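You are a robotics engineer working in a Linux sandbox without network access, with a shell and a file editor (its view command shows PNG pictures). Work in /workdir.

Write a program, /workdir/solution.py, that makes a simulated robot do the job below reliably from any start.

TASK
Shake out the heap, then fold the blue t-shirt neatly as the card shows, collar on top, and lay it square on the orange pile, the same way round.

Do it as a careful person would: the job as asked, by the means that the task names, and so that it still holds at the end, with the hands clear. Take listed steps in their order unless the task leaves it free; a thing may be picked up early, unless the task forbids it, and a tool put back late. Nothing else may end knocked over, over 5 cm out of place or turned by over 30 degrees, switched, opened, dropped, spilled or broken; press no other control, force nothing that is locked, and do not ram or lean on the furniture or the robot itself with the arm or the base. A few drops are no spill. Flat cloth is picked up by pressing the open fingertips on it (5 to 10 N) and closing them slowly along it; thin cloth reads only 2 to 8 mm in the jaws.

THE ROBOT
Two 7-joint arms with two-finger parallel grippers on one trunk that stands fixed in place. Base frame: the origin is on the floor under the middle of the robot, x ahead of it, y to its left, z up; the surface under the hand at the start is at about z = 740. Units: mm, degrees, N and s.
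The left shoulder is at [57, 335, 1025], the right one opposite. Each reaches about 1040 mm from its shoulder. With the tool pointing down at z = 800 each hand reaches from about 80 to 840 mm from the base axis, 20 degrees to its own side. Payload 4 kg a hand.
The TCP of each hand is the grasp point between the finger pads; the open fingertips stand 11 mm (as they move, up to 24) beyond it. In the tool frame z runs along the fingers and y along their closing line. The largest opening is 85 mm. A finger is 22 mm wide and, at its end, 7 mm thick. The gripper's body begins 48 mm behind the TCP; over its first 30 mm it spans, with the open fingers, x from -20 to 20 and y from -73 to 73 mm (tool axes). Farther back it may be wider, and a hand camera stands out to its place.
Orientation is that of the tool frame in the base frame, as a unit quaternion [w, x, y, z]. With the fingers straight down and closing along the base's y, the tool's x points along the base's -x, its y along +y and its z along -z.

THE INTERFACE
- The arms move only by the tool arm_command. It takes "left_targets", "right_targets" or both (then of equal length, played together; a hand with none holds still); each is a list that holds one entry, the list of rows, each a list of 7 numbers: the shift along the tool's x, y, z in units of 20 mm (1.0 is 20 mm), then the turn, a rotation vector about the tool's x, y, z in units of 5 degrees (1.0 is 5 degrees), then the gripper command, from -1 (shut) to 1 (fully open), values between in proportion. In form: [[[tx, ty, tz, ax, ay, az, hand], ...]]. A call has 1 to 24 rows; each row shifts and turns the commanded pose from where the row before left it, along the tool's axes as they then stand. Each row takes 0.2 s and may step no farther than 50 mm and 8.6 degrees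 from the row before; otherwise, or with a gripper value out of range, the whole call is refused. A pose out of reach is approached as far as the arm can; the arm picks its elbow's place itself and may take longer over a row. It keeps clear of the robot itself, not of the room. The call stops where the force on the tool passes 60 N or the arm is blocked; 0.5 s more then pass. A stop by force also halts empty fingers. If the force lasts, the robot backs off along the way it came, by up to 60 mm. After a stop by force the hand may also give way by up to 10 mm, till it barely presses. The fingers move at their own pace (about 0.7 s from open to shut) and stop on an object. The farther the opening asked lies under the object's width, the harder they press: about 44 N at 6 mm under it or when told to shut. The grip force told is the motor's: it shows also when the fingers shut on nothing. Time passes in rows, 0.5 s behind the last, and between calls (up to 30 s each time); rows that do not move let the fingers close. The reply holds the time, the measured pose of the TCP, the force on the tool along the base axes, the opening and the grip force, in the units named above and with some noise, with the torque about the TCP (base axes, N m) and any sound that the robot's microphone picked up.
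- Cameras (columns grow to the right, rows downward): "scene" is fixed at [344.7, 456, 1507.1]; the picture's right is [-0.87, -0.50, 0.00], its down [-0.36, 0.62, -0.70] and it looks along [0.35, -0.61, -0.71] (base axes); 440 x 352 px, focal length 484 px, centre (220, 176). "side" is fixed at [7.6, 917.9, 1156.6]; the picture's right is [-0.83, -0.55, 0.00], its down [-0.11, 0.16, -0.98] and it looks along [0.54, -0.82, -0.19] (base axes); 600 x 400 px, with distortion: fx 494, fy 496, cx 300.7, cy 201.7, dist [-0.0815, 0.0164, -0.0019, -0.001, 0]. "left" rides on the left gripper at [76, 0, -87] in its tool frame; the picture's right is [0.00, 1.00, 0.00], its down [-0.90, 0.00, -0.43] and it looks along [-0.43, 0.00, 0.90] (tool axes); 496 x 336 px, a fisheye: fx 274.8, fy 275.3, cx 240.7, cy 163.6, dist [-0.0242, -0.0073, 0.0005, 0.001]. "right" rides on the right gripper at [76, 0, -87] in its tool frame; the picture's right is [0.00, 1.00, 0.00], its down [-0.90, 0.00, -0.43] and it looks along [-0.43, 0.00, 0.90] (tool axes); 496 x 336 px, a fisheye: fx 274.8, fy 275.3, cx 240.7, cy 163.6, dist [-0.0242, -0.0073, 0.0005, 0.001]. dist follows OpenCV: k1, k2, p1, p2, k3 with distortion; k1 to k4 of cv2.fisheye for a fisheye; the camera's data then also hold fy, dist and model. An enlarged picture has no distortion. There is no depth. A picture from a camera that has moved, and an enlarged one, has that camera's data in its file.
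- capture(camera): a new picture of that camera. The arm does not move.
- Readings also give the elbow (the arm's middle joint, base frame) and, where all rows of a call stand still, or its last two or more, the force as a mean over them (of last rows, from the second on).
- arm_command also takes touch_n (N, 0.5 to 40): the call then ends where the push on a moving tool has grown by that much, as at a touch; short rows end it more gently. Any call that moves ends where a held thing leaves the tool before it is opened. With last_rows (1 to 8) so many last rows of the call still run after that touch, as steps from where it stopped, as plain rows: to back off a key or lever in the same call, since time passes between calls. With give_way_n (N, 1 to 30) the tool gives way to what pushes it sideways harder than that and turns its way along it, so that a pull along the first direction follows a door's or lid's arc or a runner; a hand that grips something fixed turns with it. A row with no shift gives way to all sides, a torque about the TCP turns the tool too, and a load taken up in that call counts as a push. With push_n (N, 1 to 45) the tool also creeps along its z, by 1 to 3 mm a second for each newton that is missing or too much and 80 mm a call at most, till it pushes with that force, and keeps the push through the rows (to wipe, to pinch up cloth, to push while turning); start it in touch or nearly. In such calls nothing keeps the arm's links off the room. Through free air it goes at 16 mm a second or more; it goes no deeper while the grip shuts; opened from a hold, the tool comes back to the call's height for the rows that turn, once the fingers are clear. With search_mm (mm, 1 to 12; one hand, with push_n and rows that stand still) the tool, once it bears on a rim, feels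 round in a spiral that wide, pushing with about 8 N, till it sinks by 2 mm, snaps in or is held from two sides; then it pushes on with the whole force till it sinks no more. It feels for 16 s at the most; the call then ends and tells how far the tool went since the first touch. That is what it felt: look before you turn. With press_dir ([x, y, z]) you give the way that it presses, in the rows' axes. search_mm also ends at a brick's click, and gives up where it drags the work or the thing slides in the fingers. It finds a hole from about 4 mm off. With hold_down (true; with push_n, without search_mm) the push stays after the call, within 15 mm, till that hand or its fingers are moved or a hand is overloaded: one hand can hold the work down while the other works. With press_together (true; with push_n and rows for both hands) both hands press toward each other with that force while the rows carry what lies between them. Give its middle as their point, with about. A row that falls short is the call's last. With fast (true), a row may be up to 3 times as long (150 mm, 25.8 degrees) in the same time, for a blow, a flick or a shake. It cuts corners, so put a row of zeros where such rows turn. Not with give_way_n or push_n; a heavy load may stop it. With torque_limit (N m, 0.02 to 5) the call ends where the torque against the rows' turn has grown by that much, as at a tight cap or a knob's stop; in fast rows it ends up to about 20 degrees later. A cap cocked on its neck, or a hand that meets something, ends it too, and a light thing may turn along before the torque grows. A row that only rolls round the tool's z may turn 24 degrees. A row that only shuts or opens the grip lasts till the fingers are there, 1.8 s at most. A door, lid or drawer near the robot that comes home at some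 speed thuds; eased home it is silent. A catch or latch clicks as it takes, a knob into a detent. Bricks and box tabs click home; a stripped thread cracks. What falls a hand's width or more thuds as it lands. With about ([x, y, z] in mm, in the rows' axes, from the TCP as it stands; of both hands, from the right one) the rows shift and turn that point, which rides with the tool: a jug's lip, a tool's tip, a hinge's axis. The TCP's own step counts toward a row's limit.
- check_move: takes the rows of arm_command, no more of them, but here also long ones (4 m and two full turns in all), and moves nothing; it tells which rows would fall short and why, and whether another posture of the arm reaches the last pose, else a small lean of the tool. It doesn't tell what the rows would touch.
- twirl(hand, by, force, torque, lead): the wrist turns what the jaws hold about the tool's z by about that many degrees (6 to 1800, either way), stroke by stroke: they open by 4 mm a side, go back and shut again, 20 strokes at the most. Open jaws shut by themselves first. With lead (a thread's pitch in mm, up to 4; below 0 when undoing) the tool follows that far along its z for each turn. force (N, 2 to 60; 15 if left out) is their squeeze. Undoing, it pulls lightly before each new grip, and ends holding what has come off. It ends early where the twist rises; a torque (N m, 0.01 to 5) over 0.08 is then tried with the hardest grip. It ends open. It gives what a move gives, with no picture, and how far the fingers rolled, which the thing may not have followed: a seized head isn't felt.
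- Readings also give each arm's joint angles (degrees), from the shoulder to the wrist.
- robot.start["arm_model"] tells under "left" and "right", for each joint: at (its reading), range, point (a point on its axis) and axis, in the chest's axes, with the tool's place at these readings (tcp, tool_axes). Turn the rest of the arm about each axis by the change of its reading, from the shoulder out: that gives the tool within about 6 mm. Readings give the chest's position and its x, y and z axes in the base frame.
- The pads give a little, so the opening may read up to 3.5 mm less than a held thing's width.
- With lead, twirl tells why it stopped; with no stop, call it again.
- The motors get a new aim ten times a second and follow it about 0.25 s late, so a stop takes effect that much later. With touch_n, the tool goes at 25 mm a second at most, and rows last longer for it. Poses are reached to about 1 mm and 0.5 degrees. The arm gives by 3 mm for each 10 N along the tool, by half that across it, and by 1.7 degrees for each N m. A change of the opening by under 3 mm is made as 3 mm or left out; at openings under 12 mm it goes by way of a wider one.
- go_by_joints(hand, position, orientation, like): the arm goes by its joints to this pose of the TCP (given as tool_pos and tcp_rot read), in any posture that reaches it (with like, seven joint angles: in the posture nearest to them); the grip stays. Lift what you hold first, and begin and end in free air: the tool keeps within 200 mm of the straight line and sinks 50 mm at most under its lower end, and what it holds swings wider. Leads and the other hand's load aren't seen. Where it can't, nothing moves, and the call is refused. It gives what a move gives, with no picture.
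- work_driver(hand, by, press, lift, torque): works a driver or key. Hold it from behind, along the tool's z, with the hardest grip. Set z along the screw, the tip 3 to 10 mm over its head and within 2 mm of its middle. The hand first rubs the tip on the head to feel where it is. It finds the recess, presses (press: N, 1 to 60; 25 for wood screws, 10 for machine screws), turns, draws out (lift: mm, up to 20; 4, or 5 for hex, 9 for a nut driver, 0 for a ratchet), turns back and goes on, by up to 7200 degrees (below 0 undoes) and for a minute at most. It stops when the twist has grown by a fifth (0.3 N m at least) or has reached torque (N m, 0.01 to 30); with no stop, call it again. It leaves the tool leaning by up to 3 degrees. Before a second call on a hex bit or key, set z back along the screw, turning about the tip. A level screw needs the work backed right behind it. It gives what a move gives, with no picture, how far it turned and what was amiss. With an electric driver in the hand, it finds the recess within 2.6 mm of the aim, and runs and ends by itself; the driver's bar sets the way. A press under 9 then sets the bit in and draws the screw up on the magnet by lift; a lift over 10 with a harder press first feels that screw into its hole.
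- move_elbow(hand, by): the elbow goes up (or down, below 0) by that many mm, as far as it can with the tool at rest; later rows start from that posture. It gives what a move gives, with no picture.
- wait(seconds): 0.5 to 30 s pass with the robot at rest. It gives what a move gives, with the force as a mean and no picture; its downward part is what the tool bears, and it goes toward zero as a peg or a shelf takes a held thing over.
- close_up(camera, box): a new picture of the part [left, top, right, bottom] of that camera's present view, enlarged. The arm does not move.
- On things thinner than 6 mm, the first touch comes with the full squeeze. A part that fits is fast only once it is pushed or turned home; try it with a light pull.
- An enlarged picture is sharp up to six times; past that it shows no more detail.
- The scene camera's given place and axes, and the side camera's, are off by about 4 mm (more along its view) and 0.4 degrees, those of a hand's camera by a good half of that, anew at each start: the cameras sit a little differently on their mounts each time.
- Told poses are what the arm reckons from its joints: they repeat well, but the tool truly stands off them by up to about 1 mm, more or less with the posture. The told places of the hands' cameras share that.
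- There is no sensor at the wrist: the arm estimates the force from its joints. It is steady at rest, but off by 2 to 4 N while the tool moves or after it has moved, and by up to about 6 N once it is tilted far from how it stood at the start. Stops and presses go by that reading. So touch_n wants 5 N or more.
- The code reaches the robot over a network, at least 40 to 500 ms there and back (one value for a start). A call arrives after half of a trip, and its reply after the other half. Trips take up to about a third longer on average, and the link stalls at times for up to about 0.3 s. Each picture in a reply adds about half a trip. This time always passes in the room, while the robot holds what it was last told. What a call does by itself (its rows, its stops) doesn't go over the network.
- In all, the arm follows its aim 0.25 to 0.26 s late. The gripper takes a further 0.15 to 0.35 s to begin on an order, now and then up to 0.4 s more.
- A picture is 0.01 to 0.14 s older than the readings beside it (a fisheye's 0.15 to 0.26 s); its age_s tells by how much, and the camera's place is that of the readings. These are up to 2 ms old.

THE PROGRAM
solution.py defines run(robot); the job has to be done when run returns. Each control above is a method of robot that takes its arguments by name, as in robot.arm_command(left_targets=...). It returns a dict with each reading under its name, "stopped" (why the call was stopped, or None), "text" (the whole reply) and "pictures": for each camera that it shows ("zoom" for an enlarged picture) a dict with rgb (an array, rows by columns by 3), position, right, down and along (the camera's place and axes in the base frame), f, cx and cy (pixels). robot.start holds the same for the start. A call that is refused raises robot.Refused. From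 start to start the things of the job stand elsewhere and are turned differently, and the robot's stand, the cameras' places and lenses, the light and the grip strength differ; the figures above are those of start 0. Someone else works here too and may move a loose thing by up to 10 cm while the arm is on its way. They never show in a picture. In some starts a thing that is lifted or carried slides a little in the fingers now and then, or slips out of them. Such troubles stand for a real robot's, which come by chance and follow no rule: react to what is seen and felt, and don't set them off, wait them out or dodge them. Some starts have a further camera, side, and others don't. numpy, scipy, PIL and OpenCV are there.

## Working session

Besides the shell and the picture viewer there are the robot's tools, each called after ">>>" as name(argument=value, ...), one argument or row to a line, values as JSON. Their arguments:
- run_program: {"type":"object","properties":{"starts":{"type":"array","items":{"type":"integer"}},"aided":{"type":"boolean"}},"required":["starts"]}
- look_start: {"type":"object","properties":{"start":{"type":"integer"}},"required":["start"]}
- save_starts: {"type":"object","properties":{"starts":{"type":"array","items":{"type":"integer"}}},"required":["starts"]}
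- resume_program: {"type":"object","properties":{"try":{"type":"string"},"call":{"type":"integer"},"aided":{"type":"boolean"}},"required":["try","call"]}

Start 0 reads:
t: 0.0
left_tool_pos: [411.3, 205.4, 1092.7]
left_tcp_rot: [0.0, 0.0, 1.0, 0.0]
left_wrist_force: [0.0, 0.0, 0.0]
left_ft_torque: [0.0, 0.0, 0.0]
left_grip_width: 85.2
left_grasp_force: 0.1
left_joint angles: [-30.0, 18.8, -67.6, 87.3, 17.4, 85.5, 142.1]
left_elbow: [168.2, 403.0, 1425.0]
right_tool_pos: [487.5, -240.1, 1014.9]
right_tcp_rot: [0.0, 0.0, 1.0, 0.001]
right_wrist_force: [0.0, 0.0, 0.0]
right_ft_torque: [0.0, 0.0, 0.0]
right_grip_width: 85.2
right_grasp_force: 0.0
right_joint angles: [-26.5, 31.4, -61.9, 87.5, 27.9, 78.0, 142.2]
right_elbow: [248.0, -434.1, 1387.0]
chest position: [-0.2, -0.0, 1024.9]
chest axes: [[1.0, 0.0, 0.0], [0.0, 1.0, 0.0], [0.0, 0.0, 1.0]]
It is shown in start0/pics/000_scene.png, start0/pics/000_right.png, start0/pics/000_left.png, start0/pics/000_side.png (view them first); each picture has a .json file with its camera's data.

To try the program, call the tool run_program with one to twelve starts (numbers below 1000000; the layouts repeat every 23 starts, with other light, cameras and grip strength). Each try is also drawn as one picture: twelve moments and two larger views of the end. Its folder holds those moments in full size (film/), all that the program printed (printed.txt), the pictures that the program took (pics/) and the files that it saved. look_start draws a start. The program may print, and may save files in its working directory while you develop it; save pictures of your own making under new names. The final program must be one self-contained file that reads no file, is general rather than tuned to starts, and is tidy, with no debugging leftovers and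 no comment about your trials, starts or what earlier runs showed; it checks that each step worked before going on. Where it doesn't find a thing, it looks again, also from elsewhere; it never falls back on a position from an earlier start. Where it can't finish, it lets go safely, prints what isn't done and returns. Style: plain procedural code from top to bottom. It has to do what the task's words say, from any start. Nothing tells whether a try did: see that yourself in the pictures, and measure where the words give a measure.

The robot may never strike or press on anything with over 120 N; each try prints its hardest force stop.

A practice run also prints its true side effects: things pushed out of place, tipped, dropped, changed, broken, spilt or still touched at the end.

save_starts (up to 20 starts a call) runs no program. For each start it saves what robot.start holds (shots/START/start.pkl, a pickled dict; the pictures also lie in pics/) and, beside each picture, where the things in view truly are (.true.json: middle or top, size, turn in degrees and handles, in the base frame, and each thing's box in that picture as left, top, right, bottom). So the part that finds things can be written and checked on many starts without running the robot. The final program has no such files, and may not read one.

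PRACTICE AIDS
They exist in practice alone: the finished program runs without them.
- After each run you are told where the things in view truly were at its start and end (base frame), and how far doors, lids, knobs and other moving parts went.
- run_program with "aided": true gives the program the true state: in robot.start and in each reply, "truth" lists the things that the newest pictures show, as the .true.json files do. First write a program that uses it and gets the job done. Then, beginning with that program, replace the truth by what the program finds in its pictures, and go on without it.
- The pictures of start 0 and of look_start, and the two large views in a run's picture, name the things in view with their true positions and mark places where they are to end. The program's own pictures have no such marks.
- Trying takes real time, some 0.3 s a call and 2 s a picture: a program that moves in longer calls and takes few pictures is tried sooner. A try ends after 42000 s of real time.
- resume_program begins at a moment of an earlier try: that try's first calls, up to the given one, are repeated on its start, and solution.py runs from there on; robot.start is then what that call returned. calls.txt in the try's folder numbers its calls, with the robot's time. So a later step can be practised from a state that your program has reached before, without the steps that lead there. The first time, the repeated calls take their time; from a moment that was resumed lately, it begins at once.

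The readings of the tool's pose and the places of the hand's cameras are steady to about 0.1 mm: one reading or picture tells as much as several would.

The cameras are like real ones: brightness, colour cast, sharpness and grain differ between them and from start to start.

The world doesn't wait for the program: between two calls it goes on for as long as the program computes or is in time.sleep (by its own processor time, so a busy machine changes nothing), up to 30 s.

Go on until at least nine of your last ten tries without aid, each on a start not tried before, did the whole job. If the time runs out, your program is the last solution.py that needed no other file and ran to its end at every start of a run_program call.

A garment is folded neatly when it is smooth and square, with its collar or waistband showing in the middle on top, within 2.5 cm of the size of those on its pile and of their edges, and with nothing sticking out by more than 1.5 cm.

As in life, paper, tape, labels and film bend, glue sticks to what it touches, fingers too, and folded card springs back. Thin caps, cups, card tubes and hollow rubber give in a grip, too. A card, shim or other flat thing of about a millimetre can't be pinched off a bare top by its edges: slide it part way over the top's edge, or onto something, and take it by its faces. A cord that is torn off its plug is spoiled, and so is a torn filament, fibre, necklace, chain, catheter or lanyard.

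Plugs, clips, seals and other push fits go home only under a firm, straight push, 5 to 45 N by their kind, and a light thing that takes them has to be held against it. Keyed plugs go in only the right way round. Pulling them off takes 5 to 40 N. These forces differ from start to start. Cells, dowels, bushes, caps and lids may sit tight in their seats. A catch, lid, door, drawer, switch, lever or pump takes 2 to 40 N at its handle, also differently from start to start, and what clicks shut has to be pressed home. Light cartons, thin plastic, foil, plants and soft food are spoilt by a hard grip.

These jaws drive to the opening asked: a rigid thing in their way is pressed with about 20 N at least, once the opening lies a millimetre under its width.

```bash
cd /workdir; ls -laR . | head -50; cat start0/pics/*.json; nproc; free -g; python3 -V; pip list 2>/dev/null
```

```text
.:
total 16
drwxr-xr-x  4 agent agent 4096 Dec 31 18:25 .
drwxr-xr-x 22 root  root  4096 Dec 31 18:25 ..
drwxr-xr-x  2 agent agent 4096 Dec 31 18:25 pics
drwxr-xr-x  3 agent agent 4096 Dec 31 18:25 start0

./pics:
total 8
drwxr-xr-x 2 agent agent 4096 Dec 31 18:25 .
drwxr-xr-x 4 agent agent 4096 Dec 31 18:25 ..

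./start0:
total 12
drwxr-xr-x 3 agent agent 4096 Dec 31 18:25 .
drwxr-xr-x 4 agent agent 4096 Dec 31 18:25 ..
drwxr-xr-x 2 agent agent 4096 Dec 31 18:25 pics

./start0/pics:
total 1080
drwxr-xr-x 2 agent agent   4096 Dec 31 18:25 .
drwxr-xr-x 3 agent agent   4096 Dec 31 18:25 ..
-rw-r--r-- 1 agent agent    268 Jan  1  1970 000_left.json
-rw-r--r-- 1 agent agent 238300 Jan  1  1970 000_left.png
-rw-r--r-- 1 agent agent    263 Jan  1  1970 000_right.json
-rw-r--r-- 1 agent agent 256388 Jan  1  1970 000_right.png
-rw-r--r-- 1 agent agent    197 Jan  1  1970 000_scene.json
-rw-r--r-- 1 agent agent 256057 Jan  1  1970 000_scene.png
-rw-r--r-- 1 agent agent    274 Jan  1  1970 000_side.json
-rw-r--r-- 1 agent agent 321530 Jan  1  1970 000_side.png
{"position": [335.3, 205.2, 1179.7], "right": [-0.001, 1.0, 0.0005], "down": [0.9025, 0.0007, 0.4307], "along": [0.4307, 0.0009, -0.9025], "f": 274.8, "cx": 240.7, "cy": 163.6, "fy": 275.3, "dist": [-0.0242, -0.0073, 0.0005, 0.001], "model": "fisheye", "age_s": 0.195}{"position": [412.0, -240.4, 1101.8], "right": [0.0, 1.0, 0.0015], "down": [0.9028, -0.0007, 0.43], "along": [0.43, 0.0014, -0.9028], "f": 274.8, "cx": 240.7, "cy": 163.6, "fy": 275.3, "dist": [-0.0242, -0.0073, 0.0005, 0.001], "model": "fisheye", "age_s": 0.239}{"position": [344.7, 456.0, 1507.1], "right": [-0.8671, -0.4981, 0.0], "down": [-0.3559, 0.6195, -0.6997], "along": [0.3485, -0.6068, -0.7144], "f": 483.6, "cx": 220.0, "cy": 176.0, "age_s": 0.044}{"position": [7.6, 917.9, 1156.6], "right": [-0.8321, -0.5547, 0.0], "down": [-0.1061, 0.1592, -0.9815], "along": [0.5444, -0.8167, -0.1913], "f": 494.0, "cx": 300.7, "cy": 201.7, "fy": 496.0, "dist": [-0.0815, 0.0164, -0.0019, -0.001, 0], "model": "radial", "age_s": 0.054}2
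               total        used        free      shared  buff/cache   available
Mem:               3           0           3           0           0           3
Swap:              0           0           0
Python 3.13.15
```

View /workdir/start0/pics/000_scene.png

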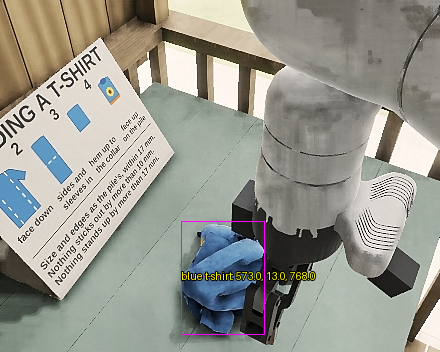

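View /workdir/start0/pics/000_right.png

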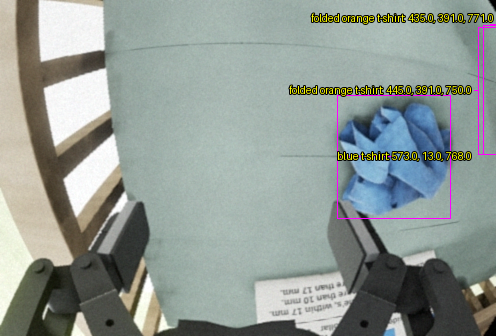

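View /workdir/start0/pics/000_left.png

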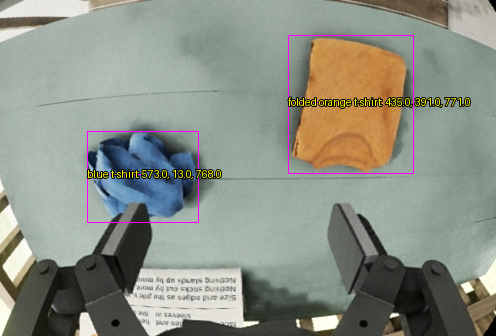

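View /workdir/start0/pics/000_side.png

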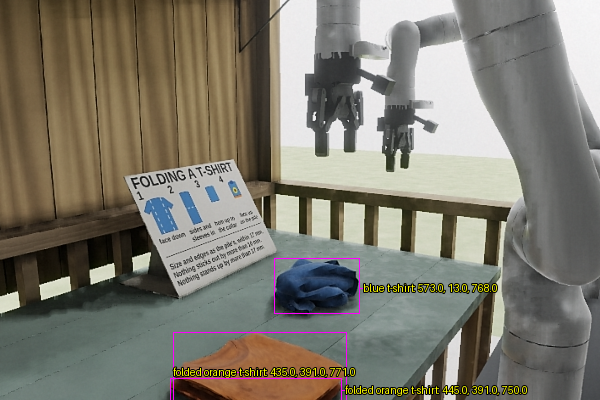

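>>> save_starts(
  starts=[0,1,2,3,4,5,6,7,8,9,10,11,12,13,14,15,16,17,18,19],
)

```text
shots/0: start.pkl, pics/000_scene.true.json, pics/000_right.true.json, pics/000_left.true.json, pics/000_side.true.json
shots/1: start.pkl, pics/000_scene.true.json, pics/000_right.true.json, pics/000_left.true.json, pics/000_side.true.json
shots/2: start.pkl, pics/000_scene.true.json, pics/000_right.true.json, pics/000_left.true.json, pics/000_side.true.json
shots/3: start.pkl, pics/000_scene.true.json, pics/000_right.true.json, pics/000_left.true.json, pics/000_side.true.json
shots/4: start.pkl, pics/000_scene.true.json, pics/000_right.true.json, pics/000_left.true.json, pics/000_side.true.json
shots/5: start.pkl, pics/000_scene.true.json, pics/000_right.true.json, pics/000_left.true.json, pics/000_side.true.json
shots/6: start.pkl, pics/000_scene.true.json, pics/000_right.true.json, pics/000_left.true.json, pics/000_side.true.json
shots/7: start.pkl, pics/000_scene.true.json, pics/000_right.true.json, pics/000_left.true.json, pics/000_side.true.json
shots/8: start.pkl, pics/000_scene.true.json, pics/000_right.true.json, pics/000_left.true.json, pics/000_side.true.json
shots/9: start.pkl, pics/000_scene.true.json, pics/000_right.true.json, pics/000_left.true.json, pics/000_side.true.json
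shots/10: start.pkl, pics/000_scene.true.json, pics/000_right.true.json, pics/000_left.true.json, pics/000_side.true.json
shots/11: start.pkl, pics/000_scene.true.json, pics/000_right.true.json, pics/000_left.true.json, pics/000_side.true.json
shots/12: start.pkl, pics/000_scene.true.json, pics/000_right.true.json, pics/000_left.true.json, pics/000_side.true.json
shots/13: start.pkl, pics/000_scene.true.json, pics/000_right.true.json, pics/000_left.true.json, pics/000_side.true.json
shots/14: start.pkl, pics/000_scene.true.json, pics/000_right.true.json, pics/000_left.true.json, pics/000_side.true.json
shots/15: start.pkl, pics/000_scene.true.json, pics/000_right.true.json, pics/000_left.true.json, pics/000_side.true.json
shots/16: start.pkl, pics/000_scene.true.json, pics/000_right.true.json, pics/000_left.true.json, pics/000_side.true.json
shots/17: start.pkl, pics/000_scene.true.json, pics/000_right.true.json, pics/000_left.true.json, pics/000_side.true.json
shots/18: start.pkl, pics/000_scene.true.json, pics/000_right.true.json, pics/000_left.true.json, pics/000_side.true.json
shots/19: start.pkl, pics/000_scene.true.json, pics/000_right.true.json, pics/000_left.true.json, pics/000_side.true.json
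```

```bash
cd /workdir; cat > solution.py <<'E'
import numpy as np
from PIL import Image
def run(robot):
    s=robot.start
    print({k:(v if k not in('pictures',) else list(v)) for k,v in s.items()})
    print([m for m in dir(robot) if not m.startswith('__')])
    r=robot.close_up(camera='side',box=[110,150,290,300])
    print(r['text'])
    r=robot.close_up(camera='scene',box=[0,30,190,310])
    r=robot.close_up(camera='left',box=[270,20,430,190])
    print({k:v for k,v in r['pictures']['zoom'].items() if k!='rgb'}, r['pictures']['zoom']['rgb'].shape)
E
python3 -c "
import numpy,scipy,cv2,PIL;print(numpy.__version__,scipy.__version__,cv2.__version__)
import importlib.metadata as m;print([d.name for d in m.distributions()])"; which gcc g++ cc clang
```

```text
2.3.5 1.16.1 4.12.0
['opencv-python-headless', 'PyOpenGL', 'scipy', 'pillow', 'fsspec', 'numpy', 'absl-py', 'glfw', 'mujoco', 'etils', 'typing_extensions', 'importlib_resources', 'zipp']which: no gcc in (/usr/local/sbin:/usr/local/bin:/usr/sbin:/usr/bin:/sbin:/bin)
which: no g++ in (/usr/local/sbin:/usr/local/bin:/usr/sbin:/usr/bin:/sbin:/bin)
which: no cc in (/usr/local/sbin:/usr/local/bin:/usr/sbin:/usr/bin:/sbin:/bin)
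which: no clang in (/usr/local/sbin:/usr/local/bin:/usr/sbin:/usr/bin:/sbin:/bin)
```

>>> run_program(
  starts=[0],
  aided=true,
)

```text
start 0: the program ran to its end; ended at 0 s after 3 calls; force stops 0; side effects: none; picture: runs/002_start0/film.png
truly, at the start (base frame, mm): blue t-shirt middle [573.0, 13.0, 768.0], its own corners (two of the hem, then the upper outer ends) [[522.0, 55.0, 742.0], [513.0, -37.0, 742.0], [530.0, -74.0, 741.0], [566.0, 106.0, 741.0]], the middle of its top edge [656.0, -46.0, 742.0], 20% lying open; folded orange t-shirt middle [435.0, 391.0, 771.0], turned -94.0 degrees; folded orange t-shirt middle [445.0, 391.0, 750.0], turned -96.0 degrees
truly, at the end (base frame, mm): blue t-shirt middle [573.0, 13.0, 768.0], its own corners (two of the hem, then the upper outer ends) [[522.0, 55.0, 742.0], [513.0, -37.0, 742.0], [530.0, -74.0, 741.0], [566.0, 106.0, 741.0]], the middle of its top edge [656.0, -46.0, 742.0], 20% lying open; folded orange t-shirt middle [435.0, 391.0, 771.0], turned -94.0 degrees; folded orange t-shirt middle [445.0, 391.0, 750.0], turned -96.0 degrees
ame': 'blue t-shirt', 'centre': [573.0, 13.0, 768.0], 'corners': [[521.0, 121.0, 753.0], [513.0, -82.0, 751.0], [660.0, -79.0, 747.0], [617.0, 102.0, 778.0]], 'top_z': 813.0, 'own_corners': [[522.0, 55.0, 742.0], [513.0, -37.0, 742.0], [530.0, -74.0, 741.0], [566.0, 106.0, 741.0]], 'lies_open': 0.2, 'neck': [656.0, -46.0, 742.0]}, {'name': 'folded orange t-shirt', 'centre': [435.0, 391.0, 771.0], 'size': [189.0, 229.0, 21.0], 'yaw': -94.0, 'tilt': 0, 'foot_top_z': [761.0, 782.0]}, {'name': 'folded orange t-shirt', 'centre': [445.0, 391.0, 750.0], 'size': [189.0, 229.0, 21.0], 'yaw': -96.0, 'tilt': 0, 'foot_top_z': [738.0, 762.0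]}], 'pictures': ['scene', 'right', 'left', 'side'], 'arm_model': {'left': {'at': [-29.99, 18.81, -67.61, 87.34, 17.4, 85.5, 142.08], 'range': [[-175.0, 175.0], [-126.0, 126.0], [-175.0, 175.0], [2.0, 145.0], [-175.0, 175.0], [-117.0, 117.0], [-175.0, 175.0]], 'point': [[60.0, 330.0, -128.4], [57.3, 334.7, 0.0], [112.9, 374.1, 199.1], [168.0, 403.1, 400.2], [328.3, 270.5, 385.7], [411.6, 205.5, 377.3], [411.4, 205.4, 209.9]], 'axis': [[0.0, 0.0, -1.0], [-0.4998, 0.8661, 0.0], [0.2793, 0.1612, 0.9466], [0.5677, 0.7674, -0.2981], [0.7866, -0.6125, -0.0788], [0.6144, 0.789, 0.0001], [-0.0002, 0.0002, -1.0]], 'slides': [False, False, False, False, False, False, False], 'tcp': [411.4, 205.5, 67.8], 'tool_axes': [[-1.0, -0.0002, 0.0002], [-0.0002, 1.0, 0.0002], [-0.0002, 0.0002, -1.0]]}, 'right': {'at': [-26.55, 31.38, -61.89, 87.52, 27.93, 77.99, 142.23], 'range': [[-175.0, 175.0], [-126.0, 126.0], [-175.0, 175.0], [2.0, 145.0], [-175.0, 175.0], [-117.0, 117.0], [-175.0, 175.0]], 'point': [[60.0, -330.0, -128.4], [57.6, -334.8, 0.0], [152.7, -389.5, 179.6], [247.8, -433.6, 362.2], [406.0, -304.0, 321.7], [487.9, -240.4, 299.6], [487.6, -240.1, 132.2]], 'axis': [[0.0, 0.0, 1.0], [0.4469, 0.8946, 0.0], [-0.4658, 0.2327, -0.8538], [-0.4631, 0.758, 0.4592], [-0.7735, -0.5987, 0.2082], [-0.6119, 0.791, 0.0013], [0.0009, -0.0009, 1.0]], 'slides': [False, False, False, False, False, False, False], 'tcp': [487.5, -240.0, -9.9], 'tool_axes': [[-1.0, 0.0009, 0.0009], [0.0009, 1.0, 0.0009], [-0.0009, 0.0009, -1.0]]}}}
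['Refused', '_answer', '_n', 'start']
2.61 times; it has an f, cx and cy of its own
{'position': array([ 335.2,  205.2, 1179.7]), 'right': array([-9.e-04,  1.e+00,  8.e-04]), 'down': array([9.024e-01, 4.000e-04, 4.308e-01]), 'along': array([ 0.4308,  0.0011, -0.9024]), 'f': 573.0, 'cx': -61.7, 'cy': 425.1, 'age_s': 0.19} (496, 496, 3)
```

```bash
cd /workdir; ls -R runs | head -40; cat runs/002_start0/calls.txt; head -c 1500 runs/002_start0/printed.txt; cat shots/0/pics/000_left.true.json
python3 - <<'E'
from PIL import Image
import glob
fs=sorted(glob.glob('runs/002_start0/pics/*zoom*.png'))
print(fs)
ims=[Image.open(f) for f in fs]
W=sum(i.width for i in ims);H=max(i.height for i in ims)
o=Image.new('RGB',(W,H));x=0
for i in ims:o.paste(i,(x,0));x+=i.width
o.save('/tmp/a.png')
E
```

```text
runs:
002_start0

runs/002_start0:
calls.txt
film
film.png
pics
printed.txt
solution.py

runs/002_start0/film:
00_0s.png
01_0s.png
02_0s.png
03_0s.png
04_0s.png
05_0s.png
06_0s.png
07_0s.png
08_0s.png
09_0s.png
10_0s.png
11_0s.png

runs/002_start0/pics:
000_left.json
000_left.png
000_right.json
000_right.png
000_scene.json
000_scene.png
000_side.json
000_side.png
001_zoom.json
001_zoom.png
002_zoom.json
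002_zoom.png
003_zoom.json
003_zoom.png
1 0.1 s close_up
2 0.2 s close_up
3 0.4 s close_up
{'stopped': None, 'text': 't: 0.0\nleft_tool_pos: [411.3, 205.4, 1092.7]\nleft_tcp_rot: [0.0, 0.0, 1.0, 0.0]\nleft_wrist_force: [0.0, 0.0, 0.0]\nleft_ft_torque: [0.0, 0.0, 0.0]\nleft_grip_width: 85.2\nleft_grasp_force: 0.1\nleft_joint angles: [-30.0, 18.8, -67.6, 87.3, 17.4, 85.5, 142.1]\nleft_elbow: [168.2, 403.0, 1425.0]\nright_tool_pos: [487.5, -240.1, 1014.9]\nright_tcp_rot: [0.0, 0.0, 1.0, 0.001]\nright_wrist_force: [0.0, 0.0, 0.0]\nright_ft_torque: [0.0, 0.0, 0.0]\nright_grip_width: 85.2\nright_grasp_force: 0.0\nright_joint angles: [-26.5, 31.4, -61.9, 87.5, 27.9, 78.0, 142.2]\nright_elbow: [248.0, -434.1, 1387.0]\nchest position: [-0.2, -0.0, 1024.9]\nchest axes: [[1.0, 0.0, 0.0], [0.0, 1.0, 0.0], [0.0, 0.0, 1.0]]', 't': 0.0, 'left_tool_pos': [411.3, 205.4, 1092.7], 'left_tcp_rot': [0.0, 0.0, 1.0, 0.0], 'left_wrist_force': [0.0, 0.0, 0.0], 'left_ft_torque': [0.0, 0.0, 0.0], 'left_grip_width': 85.2, 'left_grasp_force': 0.1, 'left_joint angles': [-30.0, 18.8, -67.6, 87.3, 17.4, 85.5, 142.1], 'left_elbow': [168.2, 403.0, 1425.0], 'right_tool_pos': [487.5, -240.1, 1014.9], 'right_tcp_rot': [0.0, 0.0, 1.0, 0.001], 'right_wrist_force': [0.0, 0.0, 0.0], 'right_ft_torque': [0.0, 0.0, 0.0], 'right_grip_width': 85.2, 'right_grasp_force': 0.0, 'right_joint angles': [-26.5, 31.4, -61.9, 87.5, 27.9, 78.0, 142.2], 'right_elbow': [248.0, -434.1, 1387.0], 'chest position': [-0.2, -0.0, 1024.9], 'chest axes': [[1.0, 0.0, 0.0], [0.0, 1.0, 0.0], [0.0, 0.0, 1.0]], 'truth': [{'name': 'blue{"time_s": 0.0, "things": [{"name": "blue t-shirt", "centre": [573.0, 13.0, 768.0], "corners": [[521.0, 121.0, 753.0], [513.0, -82.0, 751.0], [660.0, -79.0, 747.0], [617.0, 102.0, 778.0]], "top_z": 813.0, "own_corners":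 [[522.0, 55.0, 742.0], [513.0, -37.0, 742.0], [530.0, -74.0, 741.0], [566.0, 106.0, 741.0]], "lies_open": 0.2, "neck": [656.0, -46.0, 742.0], "box": [87, 131, 198, 222]}, {"name": "folded orange t-shirt", "centre": [435.0, 391.0, 771.0], "size": [189.0, 229.0, 21.0], "yaw": -94.0, "tilt": 0, "foot_top_z": [761.0, 782.0], "box": [288, 35, 413, 173]}, {"name": "folded orange t-shirt", "centre": [445.0, 391.0, 750.0], "size": [189.0, 229.0, 21.0], "yaw": -96.0, "tilt": 0, "foot_top_z": [738.0, 762.0]}]}['runs/002_start0/pics/001_zoom.png', 'runs/002_start0/pics/002_zoom.png', 'runs/002_start0/pics/003_zoom.png']
```

View /tmp/a.png

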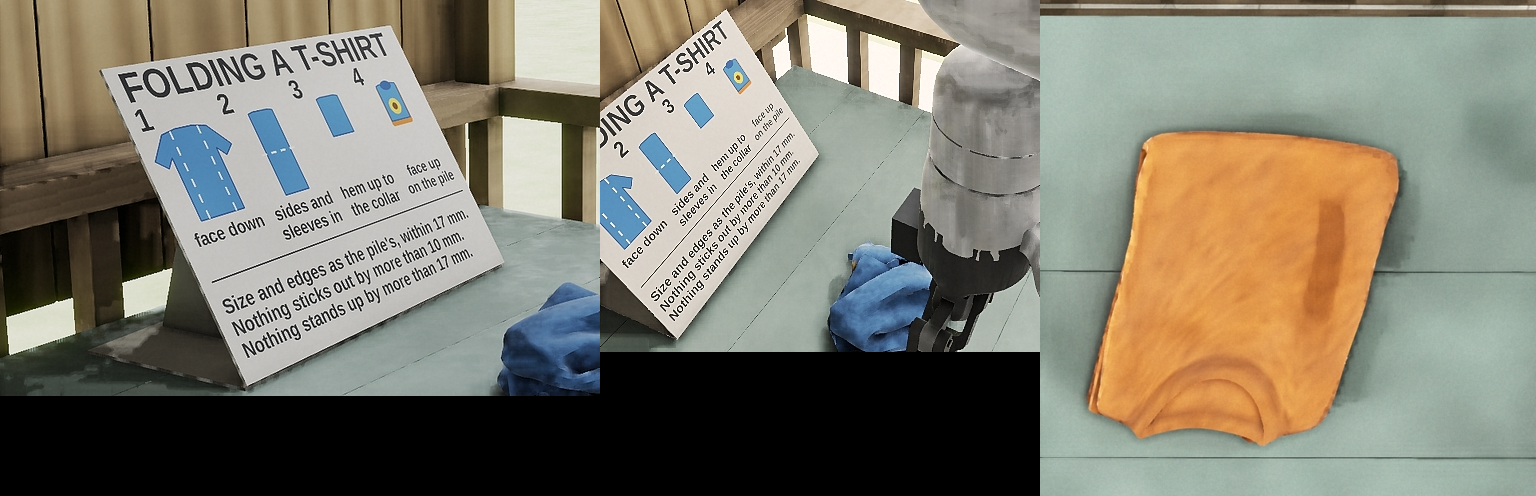

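```bash
cd /workdir; python3 - <<'E'
from PIL import Image, ImageDraw
import pickle,json,glob,numpy as np
o=Image.new('RGB',(5*352,4*282))
for s in range(20):
    d=pickle.load(open(f'shots/{s}/start.pkl','rb'))
    im=Image.fromarray(d['pictures']['scene']['rgb']).resize((352,282))
    ImageDraw.Draw(im).text((3,3),str(s),fill=(255,0,0))
    o.paste(im,(s%5*352,s//5*282))
    th={}
    for f in glob.glob(f'shots/{s}/pics/*.true.json'):
        for t in json.load(open(f))['things']:
            th[(t['name'],tuple(t['centre']))]=t
    print(s,list(d['pictures']),d['left_tool_pos'],d['right_tool_pos'],d['chest position'],np.round(d['pictures']['scene']['position']))
    for k,t in th.items(): print('    ',t['name'],t['centre'],t.get('size',''),t.get('yaw',''),t.get('foot_top_z',''),t.get('lies_open',''),t.get('top_z',''))
o.save('/tmp/a.png')
E
```

```text
0 ['scene', 'right', 'left', 'side'] [411.3, 205.4, 1092.7] [487.5, -240.1, 1014.9] [-0.2, -0.0, 1024.9] [ 345.  456. 1507.]
     blue t-shirt [573.0, 13.0, 768.0]    0.2 813.0
     folded orange t-shirt [435.0, 391.0, 771.0] [189.0, 229.0, 21.0] -94.0 [761.0, 782.0]  
     folded orange t-shirt [445.0, 391.0, 750.0] [189.0, 229.0, 21.0] -96.0 [738.0, 762.0]  
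1 ['scene', 'right', 'left', 'side'] [413.6, 201.2, 1075.3] [474.4, -266.3, 1077.8] [-0.2, -0.1, 1024.6] [ 471.  513. 1570.]
     blue t-shirt [637.0, -36.0, 768.0]    0.21 813.0
     folded orange t-shirt [449.0, 394.0, 771.0] [189.0, 229.0, 21.0] -89.0 [761.0, 782.0]  
     folded orange t-shirt [459.0, 398.0, 750.0] [189.0, 229.0, 21.0] -91.0 [738.0, 762.0]  
2 ['scene', 'right', 'left', 'side'] [510.1, 187.0, 1007.5] [514.3, -358.7, 1005.2] [-0.0, 0.1, 1024.8] [ 178. -649. 1405.]
     blue t-shirt [607.0, -13.0, 768.0]    0.21 813.0
     folded orange t-shirt [400.0, 344.0, 771.0] [189.0, 229.0, 21.0] -89.0 [761.0, 782.0]  
     folded orange t-shirt [410.0, 348.0, 750.0] [189.0, 229.0, 21.0] -91.0 [738.0, 762.0]  
     folding card [829.0, 101.0, 873.0] [420.0, 193.0, 265.0] -85.0 [740.0, 1005.0]  
3 ['scene', 'right', 'left', 'side'] [441.7, 129.7, 1047.0] [455.2, -296.1, 1024.0] [0.0, 0.0, 1024.9] [ 270.  674. 1689.]
     blue t-shirt [616.0, -102.0, 768.0]    0.2 813.0
     folded orange t-shirt [491.0, 294.0, 771.0] [189.0, 229.0, 21.0] -94.0 [761.0, 782.0]  
     folded orange t-shirt [501.0, 293.0, 750.0] [189.0, 229.0, 21.0] -97.0 [738.0, 762.0]  
4 ['scene', 'right', 'left', 'side'] [435.3, 149.7, 1076.6] [494.1, -227.1, 1061.8] [0.2, 0.1, 1024.7] [ 409.  548. 1480.]
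     blue t-shirt [633.0, -65.0, 768.0]    0.2 813.0
     folded orange t-shirt [453.0, 392.0, 771.0] [189.0, 229.0, 21.0] -83.0 [761.0, 782.0]  
     folded orange t-shirt [464.0, 401.0, 750.0] [189.0, 229.0, 21.0] -86.0 [738.0, 762.0]  
5 ['scene', 'right', 'left', 'side'] [487.6, 239.4, 1059.2] [503.2, -205.8, 1024.7] [-0.0, 0.1, 1024.9] [ 152. -785. 1602.]
     blue t-shirt [612.0, -11.0, 768.0]    0.2 813.0
     folded orange t-shirt [453.0, 393.0, 771.0] [189.0, 229.0, 21.0] -103.0 [761.0, 782.0]  
     folded orange t-shirt [463.0, 392.0, 750.0] [189.0, 229.0, 21.0] -105.0 [738.0, 762.0]  
6 ['scene', 'right', 'left', 'side'] [435.9, 145.9, 1068.7] [417.9, -191.1, 1098.0] [0.1, -0.0, 1024.7] [ 260.  567. 1419.]
     blue t-shirt [588.0, -43.0, 768.0]    0.2 813.0
     folded orange t-shirt [449.0, 394.0, 771.0] [189.0, 229.0, 21.0] -89.0 [761.0, 782.0]  
     folded orange t-shirt [459.0, 398.0, 750.0] [189.0, 229.0, 21.0] -91.0 [738.0, 762.0]  
7 ['scene', 'right', 'left', 'side'] [448.8, 100.0, 1037.0] [470.2, -272.7, 1085.1] [-0.0, 0.0, 1024.8] [ 718.  370. 1545.]
     blue t-shirt [589.0, -161.0, 768.0]    0.2 813.0
     folded orange t-shirt [442.0, 292.0, 771.0] [189.0, 229.0, 21.0] -81.0 [761.0, 782.0]  
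     folded orange t-shirt [454.0, 303.0, 750.0] [189.0, 229.0, 21.0] -84.0 [738.0, 762.0]  
     folding card [827.0, -29.0, 873.0] [420.0, 193.0, 265.0] -92.0 [740.0, 1005.0]  
8 ['scene', 'right', 'left', 'side'] [443.3, 120.6, 1077.2] [424.6, -339.6, 1073.7] [0.1, -0.2, 1024.8] [ 239. -825. 1744.]
     blue t-shirt [653.0, -99.0, 768.0]    0.2 813.0
     folded orange t-shirt [421.0, 292.0, 771.0] [189.0, 229.0, 21.0] -97.0 [761.0, 782.0]  
     folded orange t-shirt [431.0, 288.0, 750.0] [189.0, 229.0, 21.0] -100.0 [738.0, 762.0]  
9 ['scene', 'right', 'left', 'side'] [515.4, 170.7, 1015.2] [483.6, -248.4, 1014.3] [0.0, -0.0, 1025.0] [ 475.  545. 1385.]
     blue t-shirt [598.0, -23.0, 768.0]    0.21 813.0
     folded orange t-shirt [418.0, 342.0, 771.0] [189.0, 229.0, 21.0] -81.0 [761.0, 782.0]  
     folded orange t-shirt [429.0, 353.0, 750.0] [189.0, 229.0, 21.0] -84.0 [738.0, 762.0]  
10 ['scene', 'right', 'left', 'side'] [438.4, 137.7, 1083.1] [460.8, -287.6, 1093.1] [0.0, -0.1, 1024.9] [ -39.  733. 1477.]
     blue t-shirt [625.0, -125.0, 768.0]    0.21 813.0
     folded orange t-shirt [435.0, 340.0, 771.0] [189.0, 229.0, 21.0] -89.0 [761.0, 782.0]  
     folded orange t-shirt [445.0, 344.0, 750.0] [189.0, 229.0, 21.0] -92.0 [738.0, 762.0]  
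11 ['scene', 'right', 'left', 'side'] [519.6, 159.2, 1023.4] [485.3, -245.1, 1015.8] [0.1, 0.0, 1024.9] [ 501. -694. 1342.]
     blue t-shirt [617.0, -69.0, 768.0]    0.2 813.0
     folded orange t-shirt [494.0, 394.0, 771.0] [189.0, 229.0, 21.0] -85.0 [761.0, 782.0]  
     folded orange t-shirt [506.0, 401.0, 750.0] [189.0, 229.0, 21.0] -88.0 [738.0, 762.0]  
12 ['scene', 'right', 'left', 'side'] [433.6, 152.3, 1087.2] [479.6, -255.2, 1009.8] [0.1, -0.1, 1024.9] [ 396.  450. 1606.]
     blue t-shirt [620.0, -48.0, 768.0]    0.2 813.0
     folded orange t-shirt [481.0, 396.0, 771.0] [189.0, 229.0, 21.0] -109.0 [761.0, 782.0]  
     folded orange t-shirt [490.0, 399.0, 750.0] [189.0, 229.0, 21.0] -112.0 [738.0, 762.0]  
13 ['scene', 'right', 'left', 'side'] [449.0, 99.1, 1050.9] [405.7, -215.0, 1087.1] [0.0, -0.1, 1024.8] [ 434. -431. 1576.]
     blue t-shirt [663.0, -152.0, 768.0]    0.2 813.0
     folded orange t-shirt [453.0, 295.0, 771.0] [189.0, 229.0, 21.0] -90.0 [761.0, 782.0]  
     folded orange t-shirt [463.0, 298.0, 750.0] [189.0, 229.0, 21.0] -92.0 [738.0, 762.0]  
14 ['scene', 'right', 'left', 'side'] [438.8, 136.1, 1099.0] [489.6, -391.3, 1036.0] [-0.0, 0.0, 1024.8] [ 880. -857. 1753.]
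     blue t-shirt [577.0, -137.0, 768.0]    0.21 813.0
     folded orange t-shirt [442.0, 295.0, 771.0] [189.0, 229.0, 21.0] -95.0 [761.0, 782.0]  
     folded orange t-shirt [452.0, 293.0, 750.0] [189.0, 229.0, 21.0] -98.0 [738.0, 762.0]  
15 ['scene', 'right', 'left', 'side'] [497.5, 219.0, 1029.2] [426.6, -171.4, 1082.0] [-0.1, 0.1, 1024.9] [ 461. -438. 1529.]
     blue t-shirt [632.0, -79.0, 768.0]    0.2 813.0
     folded orange t-shirt [408.0, 394.0, 771.0] [189.0, 229.0, 21.0] -90.0 [761.0, 782.0]  
     folded orange t-shirt [418.0, 397.0, 750.0] [189.0, 229.0, 21.0] -93.0 [738.0, 762.0]  
16 ['scene', 'right', 'left', 'side'] [504.4, 200.5, 1005.0] [447.5, -308.4, 1038.7] [0.0, 0.1, 1024.8] [ 223.  228. 1556.]
     blue t-shirt [602.0, -101.0, 768.0]    0.2 813.0
     folded orange t-shirt [417.0, 342.0, 771.0] [189.0, 229.0, 21.0] -88.0 [761.0, 782.0]  
     folded orange t-shirt [428.0, 348.0, 750.0] [189.0, 229.0, 21.0] -90.0 [738.0, 762.0]  
17 ['scene', 'right', 'left', 'side'] [375.6, 20.2, 1012.2] [480.4, -385.2, 1019.0] [0.2, -0.1, 1024.9] [ 384.  484. 1378.]
     blue t-shirt [586.0, -188.0, 768.0]    0.2 813.0
     folded orange t-shirt [482.0, 194.0, 771.0] [189.0, 229.0, 21.0] -94.0 [761.0, 782.0]  
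     folded orange t-shirt [492.0, 194.0, 750.0] [189.0, 229.0, 21.0] -96.0 [738.0, 762.0]  
18 ['scene', 'right', 'left', 'side'] [507.0, 194.7, 1038.5] [410.0, -208.2, 1105.2] [0.0, 0.1, 1025.0] [ 278.  648. 1340.]
     blue t-shirt [555.0, -72.0, 768.0]    0.2 813.0
     folded orange t-shirt [381.0, 392.0, 771.0] [189.0, 229.0, 21.0] -73.0 [761.0, 782.0]  
     folded orange t-shirt [390.0, 404.0, 750.0] [189.0, 229.0, 21.0] -76.0 [738.0, 762.0]  
     folding card [820.0, 93.0, 873.0] [420.0, 193.0, 265.0] -91.0 [740.0, 1005.0]  
19 ['scene', 'right', 'left', 'side'] [522.1, 150.8, 1002.6] [471.1, -272.0, 1038.1] [0.0, -0.1, 1024.8] [ 783. -560. 1475.]
     blue t-shirt [599.0, -127.0, 768.0]    0.21 813.0
     folded orange t-shirt [399.0, 344.0, 771.0] [189.0, 229.0, 21.0] -89.0 [761.0, 782.0]  
     folded orange t-shirt [409.0, 348.0, 750.0] [189.0, 229.0, 21.0] -91.0 [738.0, 762.0]  
     folding card [850.0, -44.0, 873.0] [420.0, 193.0, 265.0] -95.0 [740.0, 1005.0]  
```

View /tmp/a.png

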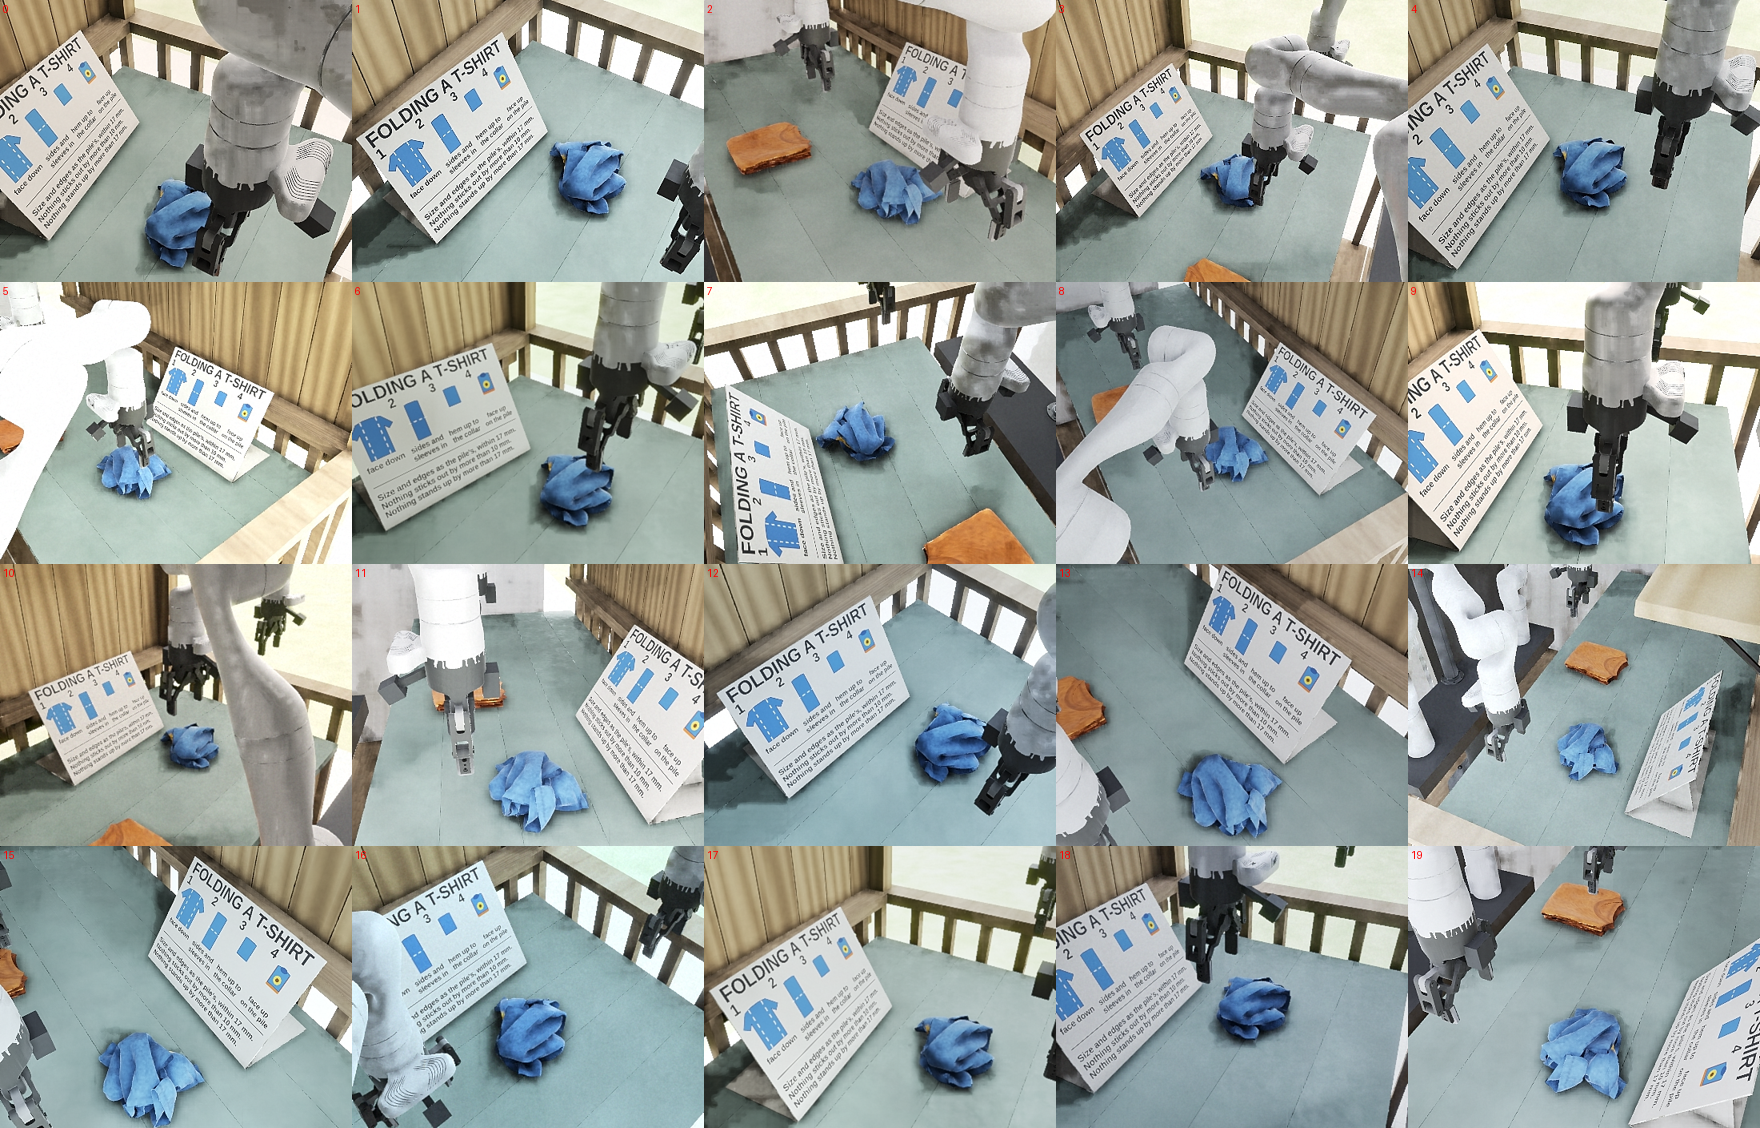

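```bash
mkdir -p /workdir/dev; cd /workdir/dev; cat > base.py <<'E'
import time
import numpy as np
import cv2
from scipy.spatial.transform import Rotation as Rot

HANDS = ('left', 'right')
DOWN = np.diag([-1.0, 1.0, -1.0])
S = {}


def note(reply):
    S['last'] = reply
    for k, v in reply.items():
        if k.startswith(HANDS) or k in ('t', 'truth'):
            S[k] = v
    return reply


def begin(robot):
    S['robot'] = robot
    note(robot.start)
    S['grip'] = {h: (-1.0 if S[h + '_grip_width'] < 15 else S[h + '_grip_width'] / 42.5 - 1 if S[h + '_grip_width'] < 84 else 1.0) for h in HANDS}


def pos(h):
    return np.array(S[h + '_tool_pos'], float)


def rot(h):
    w, x, y, z = S[h + '_tcp_rot']
    return Rot.from_quat([x, y, z, w]).as_matrix()


def turn(axis, deg):
    return Rot.from_euler(axis, deg, degrees=True).as_matrix()


def tool(yaw=0.0, pitch=0.0, roll=0.0):
    """pitch > 0 points the fingers ahead, roll > 0 to the left, then yaw about the vertical"""
    return turn('z', yaw) @ turn('y', -pitch) @ turn('x', roll) @ DOWN


def grip_cmd(mm):
    return float(np.clip(mm / 42.5 - 1, -1, 1))


def play(paths, **opts):
    """paths: hand -> list of (position, rotation, grip), one per row"""
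    n = len(next(iter(paths.values())))
    at = {h: (pos(h), rot(h)) for h in paths}
    for i in range(0, n, 24):
        args = {}
        for h, path in paths.items():
            p, R = at[h]
            rows = []
            for q, Q, g in path[i:i + 24]:
                rows.append([*(R.T @ (q - p) / 20), *(np.degrees(Rot.from_matrix(R.T @ Q).as_rotvec()) / 5), g])
                p, R = q, Q
            at[h] = (p, R)
            S['grip'][h] = path[i:i + 24][-1][2]
            args[h + '_targets'] = [[[float(v) for v in r] for r in rows]]
        r = note(S['robot'].arm_command(**args, **opts))
        if r['stopped']:
            print('stopped:', r['stopped'])
            break
    return r


def move(step=45.0, rows=1, ang=8.0, hold=0, opts={}, **goals):
    """goals: hand=(position or None, rotation or None, opening in mm or None) or a list of such"""
    goals = {h: g if isinstance(g, list) else [g] for h, g in goals.items()}
    at = {h: (pos(h), rot(h), S['grip'][h]) for h in goals}
    paths = {h: [] for h in goals}
    for k in range(len(next(iter(goals.values())))):
        seg = {}
        n = rows
        for h in goals:
            q, Q, w = (tuple(goals[h][k]) + (None, None))[:3]
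            p, R, g = at[h]
            q = p if q is None else np.array(q, float)
            Q = R if Q is None else Q
            g = g if w is None else grip_cmd(w)
            v = Rot.from_matrix(R.T @ Q).as_rotvec()
            n = max(n, int(np.ceil(np.linalg.norm(q - p) / step)), int(np.ceil(np.degrees(np.linalg.norm(v)) / ang)))
            seg[h] = (p, R, q, v, g)
            at[h] = (q, Q, g)
        for h, (p, R, q, v, g) in seg.items():
            paths[h] += [(p + (q - p) * i / n, R @ Rot.from_rotvec(v * i / n).as_matrix(), g) for i in range(1, n + 1)]
    for h in paths:
        paths[h] += [paths[h][-1]] * hold
    return play(paths, **opts)


def shot(cam):
    r = note(S['robot'].capture(camera=cam))
    return r['pictures'][cam]


def zoom(cam, box):
    r = note(S['robot'].close_up(camera=cam, box=[int(v) for v in box]))
    return r['pictures']['zoom']


def project(pic, P):
    """pixels of base-frame points"""
    P = np.asarray(P, float) - pic['position']
    x, y, z = P @ pic['right'], P @ pic['down'], P @ pic['along']
    d = pic.get('dist')
    if pic.get('model') == 'fisheye':
        r = np.maximum(np.hypot(x, y), 1e-9)
        t = np.arctan2(r, z)
        t2 = np.minimum(t * t, 2.5)
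        k = t * (1 + t2 * (d[0] + t2 * (d[1] + t2 * (d[2] + t2 * d[3])))) / r
        u, v = x * k, y * k
    else:
        z = np.maximum(z, 1e-3)
        u, v = x / z, y / z
        if d is not None:
            r2 = np.minimum(u * u + v * v, 1.5)
            k = 1 + r2 * (d[0] + r2 * (d[1] + r2 * d[4]))
            u, v = (u * k + 2 * d[2] * u * v + d[3] * (r2 + 2 * u * u), v * k + d[2] * (r2 + 2 * v * v) + 2 * d[3] * u * v)
    return np.stack([pic['cx'] + pic['f'] * u, pic['cy'] + pic.get('fy', pic['f']) * v], -1)


def rays(pic, px):
    """unit directions of pixels"""
    px = np.asarray(px, float)
    u = (px[..., 0] - pic['cx']) / pic['f']
    v = (px[..., 1] - pic['cy']) / pic.get('fy', pic['f'])
    w = np.ones_like(u)
    d = pic.get('dist')
    if pic.get('model') == 'fisheye':
        r = np.maximum(np.hypot(u, v), 1e-9)
        t = r.copy()
        for _ in range(8):
            t2 = t * t
            t = r / (1 + t2 * (d[0] + t2 * (d[1] + t2 * (d[2] + t2 * d[3]))))
        u, v, w = u / r * np.sin(t), v / r * np.sin(t), np.cos(t)
    elif d is not None:
        u0, v0 = u, v
        for _ in range(8):
            r2 = u * u + v * v
            k = 1 + r2 * (d[0] + r2 * (d[1] + r2 * d[4]))
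            u, v = u0 / k, v0 / k
    D = u[..., None] * pic['right'] + v[..., None] * pic['down'] + w[..., None] * pic['along']
    return D / np.linalg.norm(D, axis=-1, keepdims=True)


def on_plane(pic, px, z):
    D = rays(pic, px)
    return pic['position'] + D * ((z - pic['position'][2]) / D[..., 2])[..., None]


def ortho(pic, z=740.0, x=(100, 1100), y=(-800, 900), res=2.0):
    X, Y = np.meshgrid(np.arange(x[1], x[0], -res), np.arange(y[1], y[0], -res), indexing='ij')
    uv = project(pic, np.stack([X, Y, np.full_like(X, z)], -1)).astype(np.float32)
    return cv2.remap(np.ascontiguousarray(pic['rgb']), uv[..., 0], uv[..., 1], cv2.INTER_LINEAR)


def truth():
    for t in S.get('truth') or []:
        if 'blue' in t['name']:
            print('   truth', {k: t[k] for k in ('own_corners', 'neck', 'lies_open', 'top_z') if k in t})
E
cat > util.py <<'E'
import sys,json,glob,os
import numpy as np
from PIL import Image, ImageDraw
sys.path.insert(0,'/workdir/dev')
def load(f):
    f=f.replace('.png','')
    p=json.load(open(f+'.json'))
    for k in('position','right','down','along'):p[k]=np.array(p[k],float)
    p['rgb']=np.array(Image.open(f+'.png').convert('RGB'))
    return p
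def sheet(items,cols=3,w=496,out='/tmp/a.png',labels=None):
    ims=[]
    for k,i in enumerate(items):
        lab=labels[k] if labels else (os.path.basename(i) if isinstance(i,str) else '')
        im=Image.open(i).convert('RGB') if isinstance(i,str) else Image.fromarray(i).convert('RGB')
        im=im.resize((w,int(im.height*w/im.width)),Image.LANCZOS)
        ImageDraw.Draw(im).text((3,3),str(lab),fill=(255,0,0))
        ims.append(im)
    rows=[ims[i:i+cols] for i in range(0,len(ims),cols)]
    o=Image.new('RGB',(min(cols,len(ims))*w,sum(max(i.height for i in r) for r in rows)));y=0
    for r in rows:
        for k,i in enumerate(r):o.paste(i,(k*w,y))
        y+=max(i.height for i in r)
    o.save(out)
def pics(run,pat='*'):
    d=glob.glob(f'/workdir/runs/{int(run):03d}_*')[0]
    return sorted(glob.glob(f'{d}/pics/{pat}.png'))
E
cat > e1.py <<'E'
def run(robot):
    begin(robot)
    t0=time.time()
    r=move(left=([450,250,1300],tool(0,-20)),right=([450,-300,1300],tool(0,-20)))
    print(r['text'],list(r['pictures']),time.time()-t0)
    shot('left');shot('right')
    print(time.time()-t0)
    r=move(left=([450,250,1300],tool(0,55)),right=([450,-300,1300],tool(0,55)))
    print(r['text'],list(r['pictures']),time.time()-t0)
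    shot('left');shot('right')
    r=move(left=([450,250,1100],tool(0,0)),right=([573,13,900],tool(0,0)))
    shot('right')
    r=move(right=([573,13,775],tool(0,0)))
    r=move(right=(None,None,0),hold=4)
    print(r['text'],time.time()-t0)
    r=move(right=[([573,0,950],),([480,-50,1400],)],left=[(None,),([480,380,1100],tool(-90,65))])
    print(r['text'],time.time()-t0)
    shot('left');shot('side');shot('scene');truth()
E
cat base.py e1.py > ../solution.py
```

```text
(no output)
```

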